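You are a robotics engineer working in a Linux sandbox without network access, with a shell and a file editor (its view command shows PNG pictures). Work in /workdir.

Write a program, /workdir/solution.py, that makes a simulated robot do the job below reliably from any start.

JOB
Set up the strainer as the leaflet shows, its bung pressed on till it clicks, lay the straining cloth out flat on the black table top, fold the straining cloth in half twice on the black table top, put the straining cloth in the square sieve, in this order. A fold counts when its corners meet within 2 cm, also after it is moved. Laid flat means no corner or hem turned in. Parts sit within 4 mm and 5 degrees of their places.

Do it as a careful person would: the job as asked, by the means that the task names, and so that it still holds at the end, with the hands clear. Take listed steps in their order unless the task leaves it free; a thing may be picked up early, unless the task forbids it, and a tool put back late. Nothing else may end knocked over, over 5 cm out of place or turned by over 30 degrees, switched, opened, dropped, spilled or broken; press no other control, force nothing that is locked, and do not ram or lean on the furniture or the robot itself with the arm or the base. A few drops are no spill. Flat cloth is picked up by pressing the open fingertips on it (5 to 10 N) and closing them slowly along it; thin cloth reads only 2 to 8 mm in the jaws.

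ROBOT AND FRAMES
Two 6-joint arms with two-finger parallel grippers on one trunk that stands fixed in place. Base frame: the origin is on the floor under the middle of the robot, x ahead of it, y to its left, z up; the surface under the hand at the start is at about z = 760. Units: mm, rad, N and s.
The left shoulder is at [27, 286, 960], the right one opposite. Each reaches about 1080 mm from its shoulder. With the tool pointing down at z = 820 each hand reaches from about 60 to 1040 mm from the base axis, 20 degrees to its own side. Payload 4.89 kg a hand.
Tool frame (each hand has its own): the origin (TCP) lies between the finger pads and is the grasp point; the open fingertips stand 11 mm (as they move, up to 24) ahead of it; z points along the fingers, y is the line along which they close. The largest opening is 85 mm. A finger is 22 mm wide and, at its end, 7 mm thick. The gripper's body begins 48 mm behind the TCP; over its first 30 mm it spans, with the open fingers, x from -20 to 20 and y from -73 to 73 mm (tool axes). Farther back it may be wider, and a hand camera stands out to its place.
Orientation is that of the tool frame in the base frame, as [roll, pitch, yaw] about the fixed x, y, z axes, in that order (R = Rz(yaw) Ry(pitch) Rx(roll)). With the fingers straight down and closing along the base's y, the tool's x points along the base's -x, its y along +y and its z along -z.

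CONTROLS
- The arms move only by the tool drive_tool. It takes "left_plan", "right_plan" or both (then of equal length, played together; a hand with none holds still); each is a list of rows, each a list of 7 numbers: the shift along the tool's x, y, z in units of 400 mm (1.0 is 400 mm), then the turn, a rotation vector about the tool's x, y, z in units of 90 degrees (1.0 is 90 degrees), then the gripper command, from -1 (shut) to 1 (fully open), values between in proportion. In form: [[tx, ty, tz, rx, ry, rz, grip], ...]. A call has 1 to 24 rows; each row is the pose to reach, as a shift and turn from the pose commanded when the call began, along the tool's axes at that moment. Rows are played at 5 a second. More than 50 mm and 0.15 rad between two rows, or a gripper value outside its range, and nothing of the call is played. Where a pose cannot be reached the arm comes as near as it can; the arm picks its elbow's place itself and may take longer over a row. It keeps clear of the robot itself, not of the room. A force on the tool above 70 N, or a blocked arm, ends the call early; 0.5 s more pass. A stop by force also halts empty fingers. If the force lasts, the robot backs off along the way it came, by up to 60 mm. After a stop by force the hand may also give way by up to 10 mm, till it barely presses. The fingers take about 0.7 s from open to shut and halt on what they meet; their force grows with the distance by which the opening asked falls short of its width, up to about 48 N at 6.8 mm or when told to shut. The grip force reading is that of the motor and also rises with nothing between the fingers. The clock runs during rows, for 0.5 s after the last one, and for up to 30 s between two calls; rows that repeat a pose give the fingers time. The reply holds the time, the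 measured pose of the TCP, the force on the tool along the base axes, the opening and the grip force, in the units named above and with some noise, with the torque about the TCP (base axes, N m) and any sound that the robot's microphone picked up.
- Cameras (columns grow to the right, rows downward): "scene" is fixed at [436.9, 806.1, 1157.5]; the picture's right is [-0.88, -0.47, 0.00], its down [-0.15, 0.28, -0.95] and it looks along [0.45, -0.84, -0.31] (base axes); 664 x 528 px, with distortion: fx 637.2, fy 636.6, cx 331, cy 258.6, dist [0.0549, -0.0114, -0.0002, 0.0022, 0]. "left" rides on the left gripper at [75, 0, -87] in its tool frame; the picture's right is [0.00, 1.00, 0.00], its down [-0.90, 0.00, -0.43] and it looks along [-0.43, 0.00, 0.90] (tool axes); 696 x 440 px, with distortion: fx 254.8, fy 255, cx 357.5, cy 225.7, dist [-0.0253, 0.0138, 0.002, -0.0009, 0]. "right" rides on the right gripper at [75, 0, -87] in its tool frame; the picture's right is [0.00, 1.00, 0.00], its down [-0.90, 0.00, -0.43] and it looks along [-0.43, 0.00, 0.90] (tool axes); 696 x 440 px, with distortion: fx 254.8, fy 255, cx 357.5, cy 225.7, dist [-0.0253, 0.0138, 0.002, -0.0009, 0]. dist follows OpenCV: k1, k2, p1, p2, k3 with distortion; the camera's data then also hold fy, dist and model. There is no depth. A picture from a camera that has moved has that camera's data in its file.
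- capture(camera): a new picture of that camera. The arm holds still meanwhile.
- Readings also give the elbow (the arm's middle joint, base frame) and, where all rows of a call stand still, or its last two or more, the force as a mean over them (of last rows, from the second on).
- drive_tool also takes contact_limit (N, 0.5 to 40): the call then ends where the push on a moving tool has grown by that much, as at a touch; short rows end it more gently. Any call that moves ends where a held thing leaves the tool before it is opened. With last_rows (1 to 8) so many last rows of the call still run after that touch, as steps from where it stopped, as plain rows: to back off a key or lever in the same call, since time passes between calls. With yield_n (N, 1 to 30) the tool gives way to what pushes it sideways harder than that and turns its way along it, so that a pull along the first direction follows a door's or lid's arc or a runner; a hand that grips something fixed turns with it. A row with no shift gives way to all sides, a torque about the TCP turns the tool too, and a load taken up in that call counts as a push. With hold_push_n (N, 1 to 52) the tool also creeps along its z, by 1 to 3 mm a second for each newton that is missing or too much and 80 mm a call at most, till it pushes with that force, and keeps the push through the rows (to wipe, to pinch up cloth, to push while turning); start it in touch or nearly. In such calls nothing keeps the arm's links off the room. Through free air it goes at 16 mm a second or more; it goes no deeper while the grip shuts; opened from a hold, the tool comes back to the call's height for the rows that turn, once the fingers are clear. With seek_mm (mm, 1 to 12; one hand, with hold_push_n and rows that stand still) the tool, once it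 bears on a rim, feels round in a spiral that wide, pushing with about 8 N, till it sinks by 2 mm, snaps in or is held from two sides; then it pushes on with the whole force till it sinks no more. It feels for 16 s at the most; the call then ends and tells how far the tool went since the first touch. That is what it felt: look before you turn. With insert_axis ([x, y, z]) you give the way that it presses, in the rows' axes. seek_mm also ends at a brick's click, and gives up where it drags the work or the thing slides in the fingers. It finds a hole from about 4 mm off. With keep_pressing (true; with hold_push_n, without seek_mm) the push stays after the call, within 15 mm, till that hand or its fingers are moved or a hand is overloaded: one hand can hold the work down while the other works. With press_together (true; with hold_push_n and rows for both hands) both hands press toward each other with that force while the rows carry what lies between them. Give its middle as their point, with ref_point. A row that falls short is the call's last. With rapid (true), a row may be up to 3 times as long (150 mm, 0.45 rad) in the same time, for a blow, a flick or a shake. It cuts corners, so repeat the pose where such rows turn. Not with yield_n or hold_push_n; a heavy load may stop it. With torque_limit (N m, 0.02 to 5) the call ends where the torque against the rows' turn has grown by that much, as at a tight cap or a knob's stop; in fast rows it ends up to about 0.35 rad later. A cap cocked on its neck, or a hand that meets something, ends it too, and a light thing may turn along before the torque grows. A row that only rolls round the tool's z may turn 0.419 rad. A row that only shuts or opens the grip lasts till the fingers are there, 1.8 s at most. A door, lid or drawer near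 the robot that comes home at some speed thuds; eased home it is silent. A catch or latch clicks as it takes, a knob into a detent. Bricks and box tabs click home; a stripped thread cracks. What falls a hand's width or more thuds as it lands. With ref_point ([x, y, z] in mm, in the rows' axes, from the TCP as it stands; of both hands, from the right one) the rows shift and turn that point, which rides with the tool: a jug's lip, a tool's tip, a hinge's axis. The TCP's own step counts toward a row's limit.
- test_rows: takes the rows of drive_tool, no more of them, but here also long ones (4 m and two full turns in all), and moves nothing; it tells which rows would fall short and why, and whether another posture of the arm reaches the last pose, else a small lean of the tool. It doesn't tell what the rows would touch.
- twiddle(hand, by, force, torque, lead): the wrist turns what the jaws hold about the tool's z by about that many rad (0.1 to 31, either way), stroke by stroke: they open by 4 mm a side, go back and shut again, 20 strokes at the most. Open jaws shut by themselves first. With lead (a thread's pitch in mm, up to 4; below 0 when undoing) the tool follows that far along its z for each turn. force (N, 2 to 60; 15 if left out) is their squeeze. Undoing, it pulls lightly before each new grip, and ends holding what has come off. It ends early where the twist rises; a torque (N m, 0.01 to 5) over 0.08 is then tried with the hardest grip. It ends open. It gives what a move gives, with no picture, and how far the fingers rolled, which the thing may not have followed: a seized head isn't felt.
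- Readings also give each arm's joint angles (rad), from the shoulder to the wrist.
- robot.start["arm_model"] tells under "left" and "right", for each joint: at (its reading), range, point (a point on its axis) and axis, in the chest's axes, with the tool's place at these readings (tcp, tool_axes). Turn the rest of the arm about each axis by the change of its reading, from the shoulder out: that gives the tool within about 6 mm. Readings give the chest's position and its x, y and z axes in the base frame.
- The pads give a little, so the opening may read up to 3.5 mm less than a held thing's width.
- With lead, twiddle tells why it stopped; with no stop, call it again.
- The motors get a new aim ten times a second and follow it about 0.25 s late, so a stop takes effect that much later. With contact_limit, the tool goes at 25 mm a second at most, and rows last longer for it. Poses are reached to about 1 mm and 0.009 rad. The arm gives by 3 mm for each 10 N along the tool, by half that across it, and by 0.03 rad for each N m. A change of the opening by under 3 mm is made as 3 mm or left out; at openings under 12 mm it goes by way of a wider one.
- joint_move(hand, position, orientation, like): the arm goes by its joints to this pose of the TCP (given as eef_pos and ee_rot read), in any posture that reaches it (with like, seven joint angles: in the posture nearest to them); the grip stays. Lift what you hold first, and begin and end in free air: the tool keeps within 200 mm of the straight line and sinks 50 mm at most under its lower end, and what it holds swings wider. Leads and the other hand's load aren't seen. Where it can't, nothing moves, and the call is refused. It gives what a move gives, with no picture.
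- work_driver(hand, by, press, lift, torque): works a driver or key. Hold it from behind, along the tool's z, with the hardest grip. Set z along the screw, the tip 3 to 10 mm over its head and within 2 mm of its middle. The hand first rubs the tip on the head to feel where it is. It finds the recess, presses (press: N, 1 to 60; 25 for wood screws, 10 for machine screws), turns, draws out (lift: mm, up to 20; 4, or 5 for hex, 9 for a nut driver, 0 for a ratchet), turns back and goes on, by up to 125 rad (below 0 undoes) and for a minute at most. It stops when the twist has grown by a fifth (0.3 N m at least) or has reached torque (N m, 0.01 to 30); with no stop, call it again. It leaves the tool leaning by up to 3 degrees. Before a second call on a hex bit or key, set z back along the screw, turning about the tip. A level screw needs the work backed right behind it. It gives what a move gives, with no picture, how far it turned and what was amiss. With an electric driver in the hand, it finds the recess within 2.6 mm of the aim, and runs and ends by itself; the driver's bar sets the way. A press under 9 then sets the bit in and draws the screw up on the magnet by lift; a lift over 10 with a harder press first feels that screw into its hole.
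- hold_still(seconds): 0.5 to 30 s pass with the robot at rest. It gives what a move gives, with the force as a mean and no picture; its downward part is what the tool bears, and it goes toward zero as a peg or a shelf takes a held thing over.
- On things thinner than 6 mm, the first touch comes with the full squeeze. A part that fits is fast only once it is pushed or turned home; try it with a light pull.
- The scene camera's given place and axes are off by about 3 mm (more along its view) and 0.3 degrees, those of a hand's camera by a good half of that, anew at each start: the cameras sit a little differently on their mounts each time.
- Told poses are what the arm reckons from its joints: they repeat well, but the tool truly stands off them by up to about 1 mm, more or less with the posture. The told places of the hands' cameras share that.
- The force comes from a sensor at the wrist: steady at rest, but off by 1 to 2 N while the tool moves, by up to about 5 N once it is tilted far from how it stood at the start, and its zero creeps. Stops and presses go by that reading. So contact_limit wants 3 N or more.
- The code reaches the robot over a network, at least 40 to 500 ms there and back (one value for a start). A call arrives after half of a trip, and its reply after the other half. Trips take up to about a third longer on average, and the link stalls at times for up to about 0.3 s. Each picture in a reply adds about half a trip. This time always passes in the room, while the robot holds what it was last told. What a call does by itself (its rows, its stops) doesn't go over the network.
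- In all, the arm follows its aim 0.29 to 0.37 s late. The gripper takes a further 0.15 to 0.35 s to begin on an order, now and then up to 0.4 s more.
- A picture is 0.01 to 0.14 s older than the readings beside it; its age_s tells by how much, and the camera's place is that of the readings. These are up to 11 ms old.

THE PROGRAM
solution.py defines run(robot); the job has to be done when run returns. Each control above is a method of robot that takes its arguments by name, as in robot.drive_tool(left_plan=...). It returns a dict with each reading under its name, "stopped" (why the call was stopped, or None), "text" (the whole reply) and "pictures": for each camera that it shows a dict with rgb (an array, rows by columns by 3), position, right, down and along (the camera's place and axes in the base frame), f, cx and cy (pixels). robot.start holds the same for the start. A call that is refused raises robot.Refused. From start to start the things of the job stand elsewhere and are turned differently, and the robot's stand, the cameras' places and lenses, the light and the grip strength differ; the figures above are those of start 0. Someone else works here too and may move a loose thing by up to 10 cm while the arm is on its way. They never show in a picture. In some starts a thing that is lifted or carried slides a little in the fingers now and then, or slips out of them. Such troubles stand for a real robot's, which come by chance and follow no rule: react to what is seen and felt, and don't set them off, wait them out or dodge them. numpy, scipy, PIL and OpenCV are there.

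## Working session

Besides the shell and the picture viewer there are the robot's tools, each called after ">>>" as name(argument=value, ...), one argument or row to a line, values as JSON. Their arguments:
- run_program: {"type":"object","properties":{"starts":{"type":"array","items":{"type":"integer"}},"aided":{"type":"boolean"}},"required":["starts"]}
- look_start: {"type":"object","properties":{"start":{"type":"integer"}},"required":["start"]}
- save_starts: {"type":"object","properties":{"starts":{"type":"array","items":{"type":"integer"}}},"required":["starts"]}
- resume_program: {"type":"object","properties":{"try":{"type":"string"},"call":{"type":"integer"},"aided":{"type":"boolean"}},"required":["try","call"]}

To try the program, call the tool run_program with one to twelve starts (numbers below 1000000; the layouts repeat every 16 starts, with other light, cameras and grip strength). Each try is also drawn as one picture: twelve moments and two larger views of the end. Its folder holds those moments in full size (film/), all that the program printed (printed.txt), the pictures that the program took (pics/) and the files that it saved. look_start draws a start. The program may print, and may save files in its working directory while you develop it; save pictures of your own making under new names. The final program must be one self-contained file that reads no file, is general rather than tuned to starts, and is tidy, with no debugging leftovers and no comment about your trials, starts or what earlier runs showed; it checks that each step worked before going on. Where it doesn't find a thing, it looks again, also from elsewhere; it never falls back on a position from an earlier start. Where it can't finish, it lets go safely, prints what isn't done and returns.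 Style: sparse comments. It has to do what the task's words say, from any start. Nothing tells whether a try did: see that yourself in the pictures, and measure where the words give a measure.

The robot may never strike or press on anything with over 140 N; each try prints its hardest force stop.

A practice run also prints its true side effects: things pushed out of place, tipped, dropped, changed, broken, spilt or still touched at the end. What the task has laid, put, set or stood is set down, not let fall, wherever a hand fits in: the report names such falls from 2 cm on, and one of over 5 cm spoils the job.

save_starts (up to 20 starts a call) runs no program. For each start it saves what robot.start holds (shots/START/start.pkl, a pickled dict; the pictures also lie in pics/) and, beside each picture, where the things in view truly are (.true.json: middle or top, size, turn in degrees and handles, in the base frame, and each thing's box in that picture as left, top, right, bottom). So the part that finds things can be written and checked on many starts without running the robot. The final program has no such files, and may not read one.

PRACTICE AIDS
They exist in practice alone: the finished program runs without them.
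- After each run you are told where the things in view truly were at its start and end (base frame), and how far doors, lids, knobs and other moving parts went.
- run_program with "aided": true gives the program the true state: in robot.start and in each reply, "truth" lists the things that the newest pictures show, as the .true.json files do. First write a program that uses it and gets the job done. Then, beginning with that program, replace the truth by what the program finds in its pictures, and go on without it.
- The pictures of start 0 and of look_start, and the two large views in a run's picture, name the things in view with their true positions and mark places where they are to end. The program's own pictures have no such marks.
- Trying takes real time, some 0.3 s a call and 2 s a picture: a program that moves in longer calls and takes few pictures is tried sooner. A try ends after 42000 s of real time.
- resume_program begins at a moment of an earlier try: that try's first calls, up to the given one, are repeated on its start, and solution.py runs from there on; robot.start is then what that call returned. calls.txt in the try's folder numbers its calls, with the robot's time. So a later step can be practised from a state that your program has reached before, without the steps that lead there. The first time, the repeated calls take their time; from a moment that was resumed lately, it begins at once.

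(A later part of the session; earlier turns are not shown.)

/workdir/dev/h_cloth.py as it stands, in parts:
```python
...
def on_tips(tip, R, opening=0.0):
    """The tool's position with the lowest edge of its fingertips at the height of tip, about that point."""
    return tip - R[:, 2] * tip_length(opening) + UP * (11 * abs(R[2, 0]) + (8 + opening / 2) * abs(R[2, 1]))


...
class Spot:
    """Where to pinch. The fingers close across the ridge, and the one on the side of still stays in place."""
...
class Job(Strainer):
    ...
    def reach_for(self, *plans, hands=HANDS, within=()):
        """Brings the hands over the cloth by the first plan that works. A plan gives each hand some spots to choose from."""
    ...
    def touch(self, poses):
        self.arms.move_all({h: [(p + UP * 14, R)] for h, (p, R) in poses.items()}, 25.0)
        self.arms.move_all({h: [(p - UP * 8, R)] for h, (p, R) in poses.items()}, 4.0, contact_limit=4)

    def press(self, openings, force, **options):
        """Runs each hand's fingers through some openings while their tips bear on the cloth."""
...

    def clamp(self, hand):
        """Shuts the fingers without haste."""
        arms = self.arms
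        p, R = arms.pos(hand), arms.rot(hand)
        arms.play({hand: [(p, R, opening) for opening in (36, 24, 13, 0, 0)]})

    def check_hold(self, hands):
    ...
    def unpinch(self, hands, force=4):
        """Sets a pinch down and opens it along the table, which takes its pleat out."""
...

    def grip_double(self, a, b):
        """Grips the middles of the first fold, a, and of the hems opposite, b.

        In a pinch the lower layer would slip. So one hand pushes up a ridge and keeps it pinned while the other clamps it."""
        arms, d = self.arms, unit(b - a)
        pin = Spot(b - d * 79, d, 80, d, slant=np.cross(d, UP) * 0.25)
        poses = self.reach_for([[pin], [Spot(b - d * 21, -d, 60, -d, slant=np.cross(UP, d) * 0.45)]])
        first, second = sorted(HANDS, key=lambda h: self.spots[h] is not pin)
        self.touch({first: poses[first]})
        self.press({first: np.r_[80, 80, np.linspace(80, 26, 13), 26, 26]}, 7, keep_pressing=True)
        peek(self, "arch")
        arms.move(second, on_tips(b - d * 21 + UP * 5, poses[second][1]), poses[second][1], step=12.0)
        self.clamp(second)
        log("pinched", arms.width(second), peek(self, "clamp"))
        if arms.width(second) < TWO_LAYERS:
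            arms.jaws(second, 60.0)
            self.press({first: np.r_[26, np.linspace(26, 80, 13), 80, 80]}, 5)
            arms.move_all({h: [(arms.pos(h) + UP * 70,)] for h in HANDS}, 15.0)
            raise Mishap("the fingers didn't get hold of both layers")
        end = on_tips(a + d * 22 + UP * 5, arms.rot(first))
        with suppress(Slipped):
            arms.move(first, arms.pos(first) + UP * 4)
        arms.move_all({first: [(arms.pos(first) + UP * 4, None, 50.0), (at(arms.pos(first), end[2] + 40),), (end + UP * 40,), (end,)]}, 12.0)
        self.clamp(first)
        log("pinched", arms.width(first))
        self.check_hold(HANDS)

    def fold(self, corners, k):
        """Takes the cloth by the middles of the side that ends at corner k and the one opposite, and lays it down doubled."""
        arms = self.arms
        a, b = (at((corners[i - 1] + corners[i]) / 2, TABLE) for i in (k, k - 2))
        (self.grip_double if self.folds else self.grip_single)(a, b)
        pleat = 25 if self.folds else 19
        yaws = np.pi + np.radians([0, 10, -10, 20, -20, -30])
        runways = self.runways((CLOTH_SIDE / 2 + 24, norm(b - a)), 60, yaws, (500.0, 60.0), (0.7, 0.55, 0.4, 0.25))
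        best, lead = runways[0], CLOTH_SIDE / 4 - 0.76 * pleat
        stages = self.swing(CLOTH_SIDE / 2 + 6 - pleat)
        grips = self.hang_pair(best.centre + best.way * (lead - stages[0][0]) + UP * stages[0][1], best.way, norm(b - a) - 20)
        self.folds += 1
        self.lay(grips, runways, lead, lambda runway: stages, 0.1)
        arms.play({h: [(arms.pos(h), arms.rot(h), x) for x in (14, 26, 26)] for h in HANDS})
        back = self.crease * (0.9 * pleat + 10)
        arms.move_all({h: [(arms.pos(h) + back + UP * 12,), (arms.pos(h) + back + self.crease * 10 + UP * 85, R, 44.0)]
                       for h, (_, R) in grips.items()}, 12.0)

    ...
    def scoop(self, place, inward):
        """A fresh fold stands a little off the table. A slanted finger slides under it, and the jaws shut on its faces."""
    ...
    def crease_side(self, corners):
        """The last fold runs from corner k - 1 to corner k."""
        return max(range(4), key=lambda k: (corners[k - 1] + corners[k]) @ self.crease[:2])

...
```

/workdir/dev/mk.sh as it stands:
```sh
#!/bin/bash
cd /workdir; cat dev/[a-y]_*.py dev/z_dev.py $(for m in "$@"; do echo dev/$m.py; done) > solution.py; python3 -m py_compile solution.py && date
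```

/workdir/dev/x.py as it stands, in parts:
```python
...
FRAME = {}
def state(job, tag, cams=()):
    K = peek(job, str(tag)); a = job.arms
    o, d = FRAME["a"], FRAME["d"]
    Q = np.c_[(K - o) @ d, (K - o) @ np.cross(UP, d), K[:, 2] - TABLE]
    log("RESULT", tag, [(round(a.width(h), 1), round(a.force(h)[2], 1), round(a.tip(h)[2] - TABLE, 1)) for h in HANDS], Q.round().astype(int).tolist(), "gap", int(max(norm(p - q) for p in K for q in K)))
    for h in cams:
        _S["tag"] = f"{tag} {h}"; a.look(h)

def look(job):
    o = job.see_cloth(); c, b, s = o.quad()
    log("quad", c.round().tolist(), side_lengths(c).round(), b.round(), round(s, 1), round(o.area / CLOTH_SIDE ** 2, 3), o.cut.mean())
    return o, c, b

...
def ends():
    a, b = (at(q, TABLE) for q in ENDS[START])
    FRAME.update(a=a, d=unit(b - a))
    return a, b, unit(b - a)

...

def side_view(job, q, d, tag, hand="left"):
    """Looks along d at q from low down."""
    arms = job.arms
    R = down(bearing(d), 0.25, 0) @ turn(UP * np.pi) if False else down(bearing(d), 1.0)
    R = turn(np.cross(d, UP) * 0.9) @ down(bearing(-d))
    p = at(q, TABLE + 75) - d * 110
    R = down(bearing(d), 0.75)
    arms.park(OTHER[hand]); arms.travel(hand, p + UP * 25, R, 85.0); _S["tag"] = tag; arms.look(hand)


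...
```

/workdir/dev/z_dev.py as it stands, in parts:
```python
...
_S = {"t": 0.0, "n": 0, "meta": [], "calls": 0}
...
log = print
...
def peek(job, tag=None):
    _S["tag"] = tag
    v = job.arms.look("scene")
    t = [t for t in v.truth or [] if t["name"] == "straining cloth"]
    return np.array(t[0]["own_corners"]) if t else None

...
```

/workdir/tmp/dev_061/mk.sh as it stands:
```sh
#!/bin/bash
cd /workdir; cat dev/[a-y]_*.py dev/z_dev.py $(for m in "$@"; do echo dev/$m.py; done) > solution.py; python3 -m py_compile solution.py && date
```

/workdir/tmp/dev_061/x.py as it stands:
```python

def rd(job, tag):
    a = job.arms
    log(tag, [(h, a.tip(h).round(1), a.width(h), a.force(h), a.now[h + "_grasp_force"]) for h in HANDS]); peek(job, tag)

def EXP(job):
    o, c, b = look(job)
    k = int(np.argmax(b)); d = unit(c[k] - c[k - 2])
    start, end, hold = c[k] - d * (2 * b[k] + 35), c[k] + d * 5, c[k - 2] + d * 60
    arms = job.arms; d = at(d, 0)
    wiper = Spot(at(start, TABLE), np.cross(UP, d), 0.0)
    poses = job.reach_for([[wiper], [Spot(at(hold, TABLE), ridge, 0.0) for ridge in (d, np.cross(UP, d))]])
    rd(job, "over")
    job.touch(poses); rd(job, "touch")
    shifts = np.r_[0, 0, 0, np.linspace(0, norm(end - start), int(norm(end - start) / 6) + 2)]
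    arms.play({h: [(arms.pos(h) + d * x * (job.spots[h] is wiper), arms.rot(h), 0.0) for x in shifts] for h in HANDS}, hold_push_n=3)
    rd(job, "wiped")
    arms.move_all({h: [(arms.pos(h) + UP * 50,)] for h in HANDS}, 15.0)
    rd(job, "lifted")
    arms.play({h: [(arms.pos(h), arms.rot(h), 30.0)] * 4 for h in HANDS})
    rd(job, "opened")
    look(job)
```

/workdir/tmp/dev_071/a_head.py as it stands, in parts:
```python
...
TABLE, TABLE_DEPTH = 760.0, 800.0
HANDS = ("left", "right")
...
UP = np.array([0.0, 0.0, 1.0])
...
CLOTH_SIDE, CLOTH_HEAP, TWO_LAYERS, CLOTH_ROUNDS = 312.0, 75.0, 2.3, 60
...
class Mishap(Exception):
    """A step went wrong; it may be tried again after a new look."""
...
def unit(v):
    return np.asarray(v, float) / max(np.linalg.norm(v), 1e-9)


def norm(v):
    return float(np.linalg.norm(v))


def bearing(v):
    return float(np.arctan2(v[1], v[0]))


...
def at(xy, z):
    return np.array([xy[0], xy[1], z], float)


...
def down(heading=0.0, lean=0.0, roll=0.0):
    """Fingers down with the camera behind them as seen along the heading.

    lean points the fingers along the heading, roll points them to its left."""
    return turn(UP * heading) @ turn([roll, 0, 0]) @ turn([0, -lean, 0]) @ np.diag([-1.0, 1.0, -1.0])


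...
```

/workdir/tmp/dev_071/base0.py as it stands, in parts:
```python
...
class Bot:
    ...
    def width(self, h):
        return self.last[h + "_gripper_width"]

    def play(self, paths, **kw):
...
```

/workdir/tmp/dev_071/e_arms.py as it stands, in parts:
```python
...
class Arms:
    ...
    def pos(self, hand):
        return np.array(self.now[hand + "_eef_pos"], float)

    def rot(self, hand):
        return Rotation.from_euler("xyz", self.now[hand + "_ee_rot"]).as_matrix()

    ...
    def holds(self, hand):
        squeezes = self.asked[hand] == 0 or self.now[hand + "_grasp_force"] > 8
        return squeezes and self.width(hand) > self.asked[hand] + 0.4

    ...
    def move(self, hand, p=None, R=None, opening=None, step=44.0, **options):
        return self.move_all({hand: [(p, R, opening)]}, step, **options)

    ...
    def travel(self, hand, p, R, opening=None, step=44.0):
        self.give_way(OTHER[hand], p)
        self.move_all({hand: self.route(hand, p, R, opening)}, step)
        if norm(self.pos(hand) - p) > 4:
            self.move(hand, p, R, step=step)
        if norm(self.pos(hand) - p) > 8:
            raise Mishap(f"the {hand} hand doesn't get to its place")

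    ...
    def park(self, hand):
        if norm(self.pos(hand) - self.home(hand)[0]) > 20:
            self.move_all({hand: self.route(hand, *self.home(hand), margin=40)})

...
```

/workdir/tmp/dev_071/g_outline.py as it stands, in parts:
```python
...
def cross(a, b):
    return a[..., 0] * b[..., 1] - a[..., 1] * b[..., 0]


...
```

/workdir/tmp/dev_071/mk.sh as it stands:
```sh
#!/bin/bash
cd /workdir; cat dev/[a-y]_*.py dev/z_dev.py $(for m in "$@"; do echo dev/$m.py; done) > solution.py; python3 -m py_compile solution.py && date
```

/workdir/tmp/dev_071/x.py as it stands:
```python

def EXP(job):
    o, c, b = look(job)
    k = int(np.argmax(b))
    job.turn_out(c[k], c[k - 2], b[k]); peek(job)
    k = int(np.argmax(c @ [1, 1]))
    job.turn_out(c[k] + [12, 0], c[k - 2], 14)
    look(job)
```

```bash
cd /workdir; dev/pics 1 200 5
```

```text
092_start85
[0 0s p0] way [0.68 0.73 0.  ] [740.   353.66 812.21]
[4 833s p1] RESULT 0 [(1.6, 0.1, 282.0), (85.2, 0.5, 258.5)] [[-177, -4, 21], [-173, 49, 130], [-196, 32, 118], [-188, -55, 23]] gap 150
[6 836s p2] RESULT 1 [(1.6, 0.6, 198.2), (85.2, 0.5, 258.5)] [[-190, -6, 1], [-163, 43, 44], [-187, 26, 33], [-183, -56, 3]] gap 109
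[8 838s p3] RESULT 2 [(1.6, 0.4, 187.1), (85.2, 0.4, 258.5)] [[-189, -7, 3], [-133, 53, 40], [-143, 23, 24], [-181, -55, 3]] gap 124
[10 841s p4] RESULT 3 [(1.6, 0.4, 157.2), (85.2, 0.2, 258.5)] [[-189, -7, 3], [-145, 46, 26], [-149, 14, 12], [-181, -55, 3]] gap 109
[12 843s p5] RESULT 4 [(1.6, 0.8, 99.0), (85.2, 0.4, 258.5)] [[-190, -7, 2], [-146, 45, 33], [-146, 14, 19], [-178, -61, 3]] gap 115
[14 846s p6] RESULT 5 [(1.6, 0.9, 72.9), (85.2, 0.3, 258.6)] [[-171, -4, 1], [-127, 58, 95], [-135, 26, 72], [-158, -71, 1]] gap 162
[16 848s p7] RESULT 6 [(1.6, 0.9, 65.8), (85.2, -0.2, 258.6)] [[-123, 64, 33], [-57, 71, 71], [-79, 41, 70], [-123, -59, 15]] gap 156
[18 850s p8] RESULT open [(13.6, 0.5, 65.3), (85.2, -0.1, 258.6)] [[-124, 64, 33], [-56, 72, 71], [-80, 42, 70], [-118, -58, 15]] gap 154
[20 853s p9] RESULT up [(13.6, -0.3, 145.1), (85.2, -0.1, 258.5)] [[-124, 64, 33], [-56, 72, 71], [-80, 42, 70], [-118, -58, 15]] gap 154
```

View /workdir/tmp/a.png

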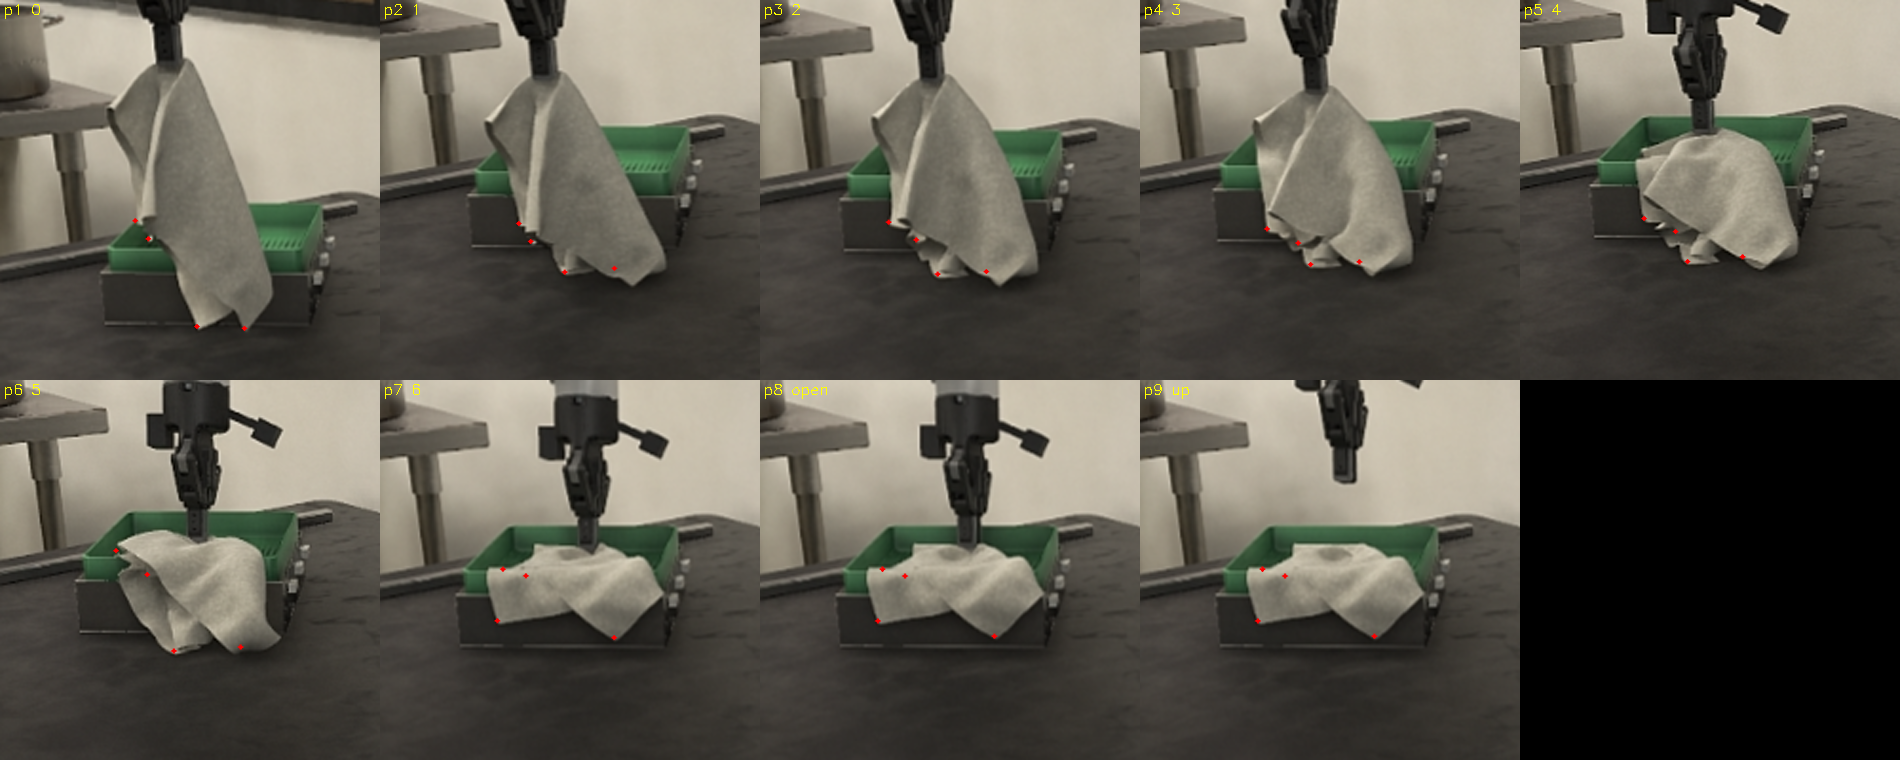

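```bash
cd /workdir; grep pinched runs/086_start85/log.txt | cut -c1-90 | head -12; python3 - <<'E'
s=open('dev/h_cloth.py').read()
a=s.index('    def grip_double(self, a, b):');b=s.index('    def fold(self, corners, k):')
s=s[:a]+'''    def grip_double(self, a, b):
        """Grips the middles of the first fold, a, and of the hems opposite, b.

        Pinched shut, the hems would slip on each other. So they are pushed up into a loop, which is clamped off the table."""
        arms, d = self.arms, unit(b - a)
        hems = Spot(b - d * 22, -d, 80, -d)
        poses = self.reach_for([[Spot(a + d * 24, d, 50, d)], [hems]])
        first, second = sorted(HANDS, key=lambda h: self.spots[h] is hems)
        self.touch(poses)
        self.press({first: np.r_[50, 50, np.linspace(50, 13, 12), [0] * 5], second: np.r_[80, 80, np.linspace(80, 24, 14), 24, 24, 24]},
                   7, keep_pressing=True)
        peek(self, "arch")
        with suppress(Slipped):
            arms.move(second, arms.pos(second) + UP * 8.5)
        self.clamp(second, (18, 13, 0, 0))
        log("pinched", [(h, arms.width(h)) for h in (first, second)], peek(self, "clamp"))
        if arms.width(second) < TWO_LAYERS or not arms.holds(first):
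            self.unpinch(HANDS)
            raise Mishap("the fingers didn't get hold of both layers")

'''+s[b:]
s=s.replace('''    def clamp(self, hand):
        """Shuts the fingers without haste."""
        arms = self.arms
        p, R = arms.pos(hand), arms.rot(hand)
        arms.play({hand: [(p, R, opening) for opening in (36, 24, 13, 0, 0)]})
''','''    def clamp(self, hand, openings):
        arms = self.arms
        p, R = arms.pos(hand), arms.rot(hand)
        arms.play({hand: [(p + R[:, 0] * 0.3 * (k % 2 == 0), R, opening) for k, opening in enumerate(openings)]})
''').replace("pleat = 25 if self.folds else 19","pleat = 27 if self.folds else 19")
open('dev/h_cloth.py','w').write(s)
s=open('dev/x.py').read()
s=s[:s.index('def side_view')]+'''
def side_view(job, q, d, tag):
    """Looks along d at q from low down."""
    arms = job.arms; hand = "left" if d[1] < 0 else "right"
    R = down(bearing(d), 0.9)
    arms.travel(hand, on_tips(at(q, TABLE + 42) + d * 25, R, 85), R, 85.0); _S["tag"] = tag; arms.look(hand)

def EXP(job):
    arms = job.arms; a, b, d = ends()
    job.folds = 1
    corners = np.array([[423.0, -98.0], [583.0, -97.0], [582.0, 223.0], [421.0, 220.0]])
    job.fold(corners, 0)
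    state(job, "free")
    o, c, bl = look(job)
    k = job.crease_side(c)
    K = peek(job).mean(0)
    p, q = sorted((c[k - 1], c[k]), key=lambda x: norm(x - K[:2]))
    side_view(job, p + [15, 0], at(unit(q - p), 0), "side")
'''
open('dev/x.py','w').write(s)
E
dev/mk.sh stdata m18 x
```

```text
[285 527s p93] pinched [('left', 1.2), ('right', 2.8)]
[305 592s p96] pinched [('left', 2.0), ('right', 2.0)]
[340 689s p101] pinched [('right', 1.6), ('left', 2.0)]
[362 744s p106] pinched 3.6 [[584. -63. 761.]
[365 765s p106] pinched 2.8
[389 817s p111] pinched 1.6
[407 868s p114] pinched [('left', 1.6)]
[425 916s p116] pinched [('right', 1.2), ('left', 2.4)]
[445 966s p119] pinched [('right', 0.0), ('left', 1.6)]
[461 995s p121] pinched [('right', 1.6), ('left', 2.0)]
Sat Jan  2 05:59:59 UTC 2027
```

>>> resume_program(
  try="086_start85",
  call=352,
  aided=true,
)

```text
start 85: the program ran to its end; ended at 791 s after 27 calls; force stops 0; side effects: none; picture: runs/093_start85/film.png
truly, at the start (base frame, mm): straining pan middle [739.0, 355.0, 790.0], turned -43.0 degrees; support bar middle [519.0, -435.0, 781.0], turned -74.0 degrees; support bar middle [563.0, -423.0, 781.0], turned -74.0 degrees; support bar middle [608.0, -410.0, 781.0], turned -74.0 degrees; square sieve middle [842.0, -354.0, 786.0], turned -122.0 degrees; drain bung middle [936.0, 157.0, 772.0], turned -37.0 degrees; straining cloth middle [765.0, -47.0, 778.0], its own corners [[754.0, -77.0, 761.0], [856.0, -104.0, 765.0], [773.0, 38.0, 761.0], [611.0, -46.0, 761.0]], 34% lying open; black table top top [775.0, 50.0, 760.0], turned 0.0 degrees; square sieve top [842.0, -354.0, 772.0], turned -122.0 degrees; aluminium guide bar middle [800.0, 580.0, 769.0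], turned -2.0 degrees; sieve board middle [681.0, -390.0, 768.0], turned -74.0 degrees
truly, at the end (base frame, mm): straining pan middle [739.0, 355.0, 790.0], turned -43.0 degrees; support bar middle [692.0, 304.0, 803.0], turned -43.0 degrees; support bar middle [739.0, 356.0, 803.0], turned -43.0 degrees; support bar middle [787.0, 407.0, 803.0], turned -43.0 degrees; square sieve middle [739.0, 354.0, 827.0], turned -43.0 degrees; straining cloth middle [503.0, 55.0, 763.0], its own corners [[570.0, -26.0, 761.0], [554.0, -26.0, 764.0], [573.0, -29.0, 765.0], [576.0, -26.0, 763.0]], 26% lying open; black table top top [775.0, 50.0, 760.0], turned 0.0 degrees
```

```bash
cd /workdir; dev/pics 1 200 4
```

```text
093_start85
[1 0s p0] plan [0] [('left', array([446.,  61.]), 0.0), ('right', array([561.,  63.]), 0.0)]
[8 750s p1]    >> stopped in row 1 (right hand): the held thing left the tool; the commanded pose is now the measured one
[10 758s p2] pinched [('left', 3.6), ('right', 2.8)] [[594. -58. 761.]
 [591. -50. 762.]
 [590. 189. 763.]
 [590. 188. 761.]]
[12 766s p2] span 113.31669181716934
[13 766s p3] lay [444.  61.] [-1.  0.] 1 0 0.7
[20 779s p4] RESULT free [(44.4, 0.1, 92.9), (44.0, -0.3, 92.3)] [[147, -89, 1], [131, -89, 4], [150, -92, 5], [153, -89, 3]] gap 22
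[23 783s p6] quad [[418.0, -10.0], [577.0, -32.0], [592.0, 128.0], [431.0, 143.0]] [160. 160. 161. 154.] [1. 3. 2. 3.] 2.8 0.26 0.0
```

View /workdir/tmp/a.png

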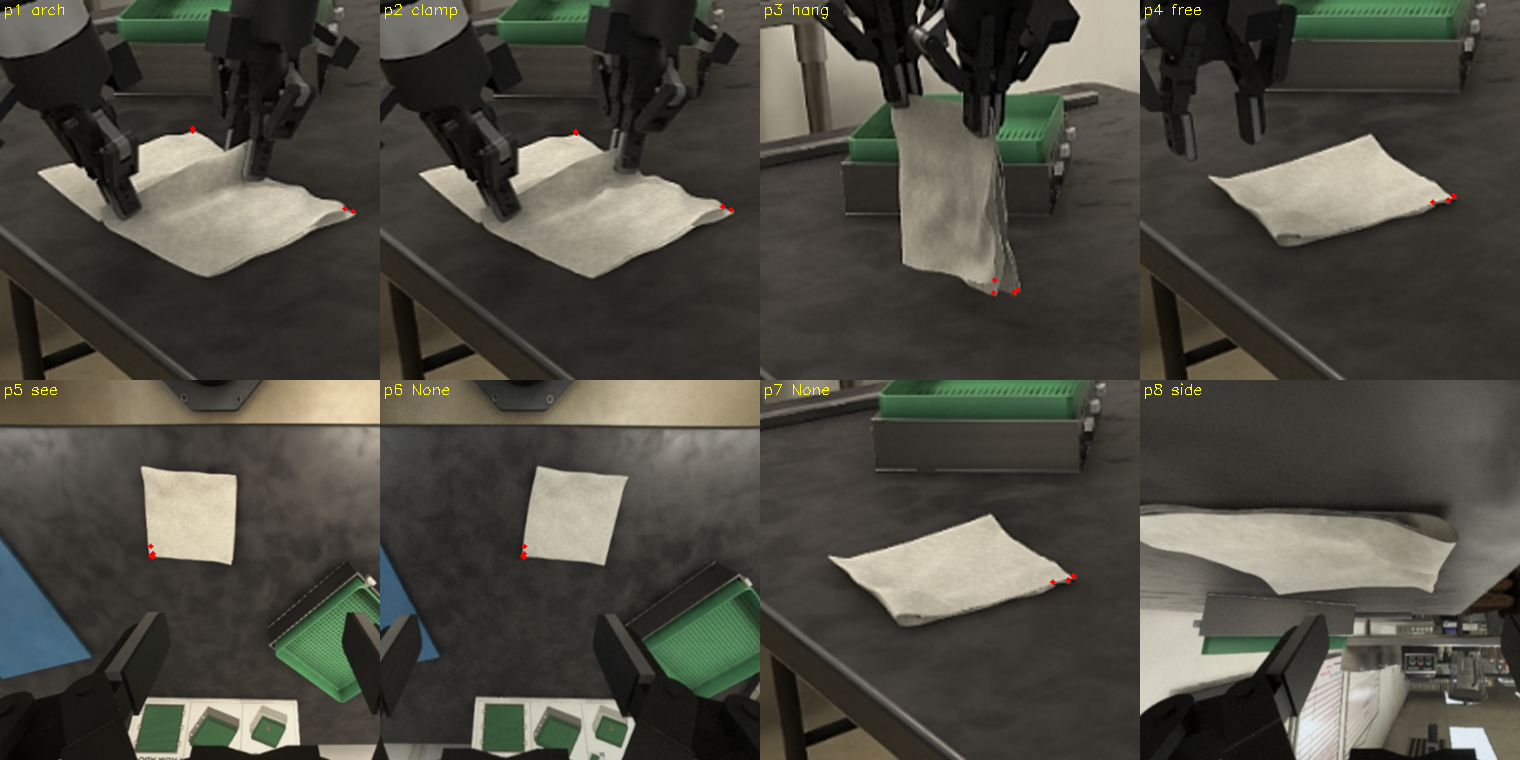

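```bash
cd /workdir; python3 - <<'E'
s=open('dev/x.py').read()
s=s[:s.index('def EXP(job):')]+'''
def EXP(job):
    arms = job.arms; FRAME.update(a=np.array([420.0, 60, TABLE]), d=np.array([1.0, 0, 0]))
    p, q = np.array([418.0, -10, TABLE]), np.array([431.0, 143, TABLE])
    along = unit(p - q); inward = np.cross(UP, along)
    arms.park("right")
    job.scoop((p + q) / 2 + along * 10, inward)
    state(job, "scooped", ["left"])
    for k in range(2):
        p, R = arms.pos("left"), arms.rot("left")
        arms.move("left", p + UP * 17 + inward * 4, step=6.0)
        if k == 0: state(job, "raised", ["left"])
        with suppress(Slipped):
            job.clamp("left", (14, 26, 26))
        if k == 0: state(job, "open", ["left"])
        arms.move("left", arms.pos("left") + R[:, 2] * 17 / -R[2, 2], None, 26.0, step=5.0)
        state(job, "deep", ["left"])
        job.clamp("left", (18, 13, 0, 0))
        state(job, "shut", ["left"])
        if arms.width("left") > 2.7: break
'''
open('dev/x.py','w').write(s)
E
dev/mk.sh stdata m18 x
```

```text
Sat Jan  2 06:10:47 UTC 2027
```

>>> resume_program(
  try="093_start85",
  call=375,
  aided=true,
)

```text
start 85: the program ran to its end; ended at 819 s after 21 calls; force stops 0; side effects: st cloth is still touched; picture: runs/094_start85/film.png
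truly, at the start (base frame, mm): straining pan middle [739.0, 355.0, 790.0], turned -43.0 degrees; support bar middle [519.0, -435.0, 781.0], turned -74.0 degrees; support bar middle [563.0, -423.0, 781.0], turned -74.0 degrees; support bar middle [608.0, -410.0, 781.0], turned -74.0 degrees; square sieve middle [842.0, -354.0, 786.0], turned -122.0 degrees; drain bung middle [936.0, 157.0, 772.0], turned -37.0 degrees; straining cloth middle [765.0, -47.0, 778.0], its own corners [[754.0, -77.0, 761.0], [856.0, -104.0, 765.0], [773.0, 38.0, 761.0], [611.0, -46.0, 761.0]], 34% lying open; black table top top [775.0, 50.0, 760.0], turned 0.0 degrees; square sieve top [842.0, -354.0, 772.0], turned -122.0 degrees; aluminium guide bar middle [800.0, 580.0, 769.0], turned -2.0 degrees; sieve board middle [681.0, -390.0, 768.0], turned -74.0 degrees
truly, at the end (base frame, mm): straining pan middle [739.0, 355.0, 790.0], turned -43.0 degrees; support bar middle [692.0, 304.0, 803.0], turned -43.0 degrees; support bar middle [739.0, 356.0, 803.0], turned -43.0 degrees; support bar middle [787.0, 407.0, 803.0], turned -43.0 degrees; square sieve middle [739.0, 354.0, 827.0], turned -43.0 degrees; straining cloth middle [521.0, 52.0, 765.0], its own corners [[588.0, -25.0, 761.0], [572.0, -26.0, 763.0], [592.0, -27.0, 764.0], [594.0, -25.0, 762.0]], 22% lying open; black table top top [775.0, 50.0, 760.0], turned 0.0 degrees; sieve board middle [681.0, -390.0, 768.0], turned -74.0 degrees
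```

```bash
cd /workdir; dev/hp 260 4 shut
```

```text
094_start85
[2 786s p0] plan [0] [('left', array([418.,  57.]), 0.0)]
[7 799s p0] pinched 2.4
[8 799s p1] RESULT scooped [(2.4, 0.4, 16.2), (85.2, 0.0, 260.2)] [[159, -86, 1], [143, -86, 4], [162, -89, 5], [165, -86, 3]] gap 22
[11 801s p3] RESULT raised [(2.4, -0.3, 32.4), (85.2, -0.3, 260.1)] [[159, -86, 1], [143, -86, 4], [162, -89, 6], [165, -86, 3]] gap 22
[14 804s p5] RESULT open [(26.4, -0.2, 32.8), (85.2, -0.3, 260.1)] [[159, -86, 1], [143, -86, 4], [162, -89, 5], [165, -86, 3]] gap 22
[17 806s p7] RESULT deep [(26.4, 2.9, 16.4), (85.2, -0.2, 260.2)] [[165, -85, 1], [149, -86, 3], [169, -87, 4], [171, -85, 2]] gap 22
[20 818s p9] RESULT shut [(4.4, -0.2, 15.5), (85.2, -0.2, 260.2)] [[168, -85, 1], [152, -86, 3], [172, -87, 4], [174, -85, 2]] gap 22
```

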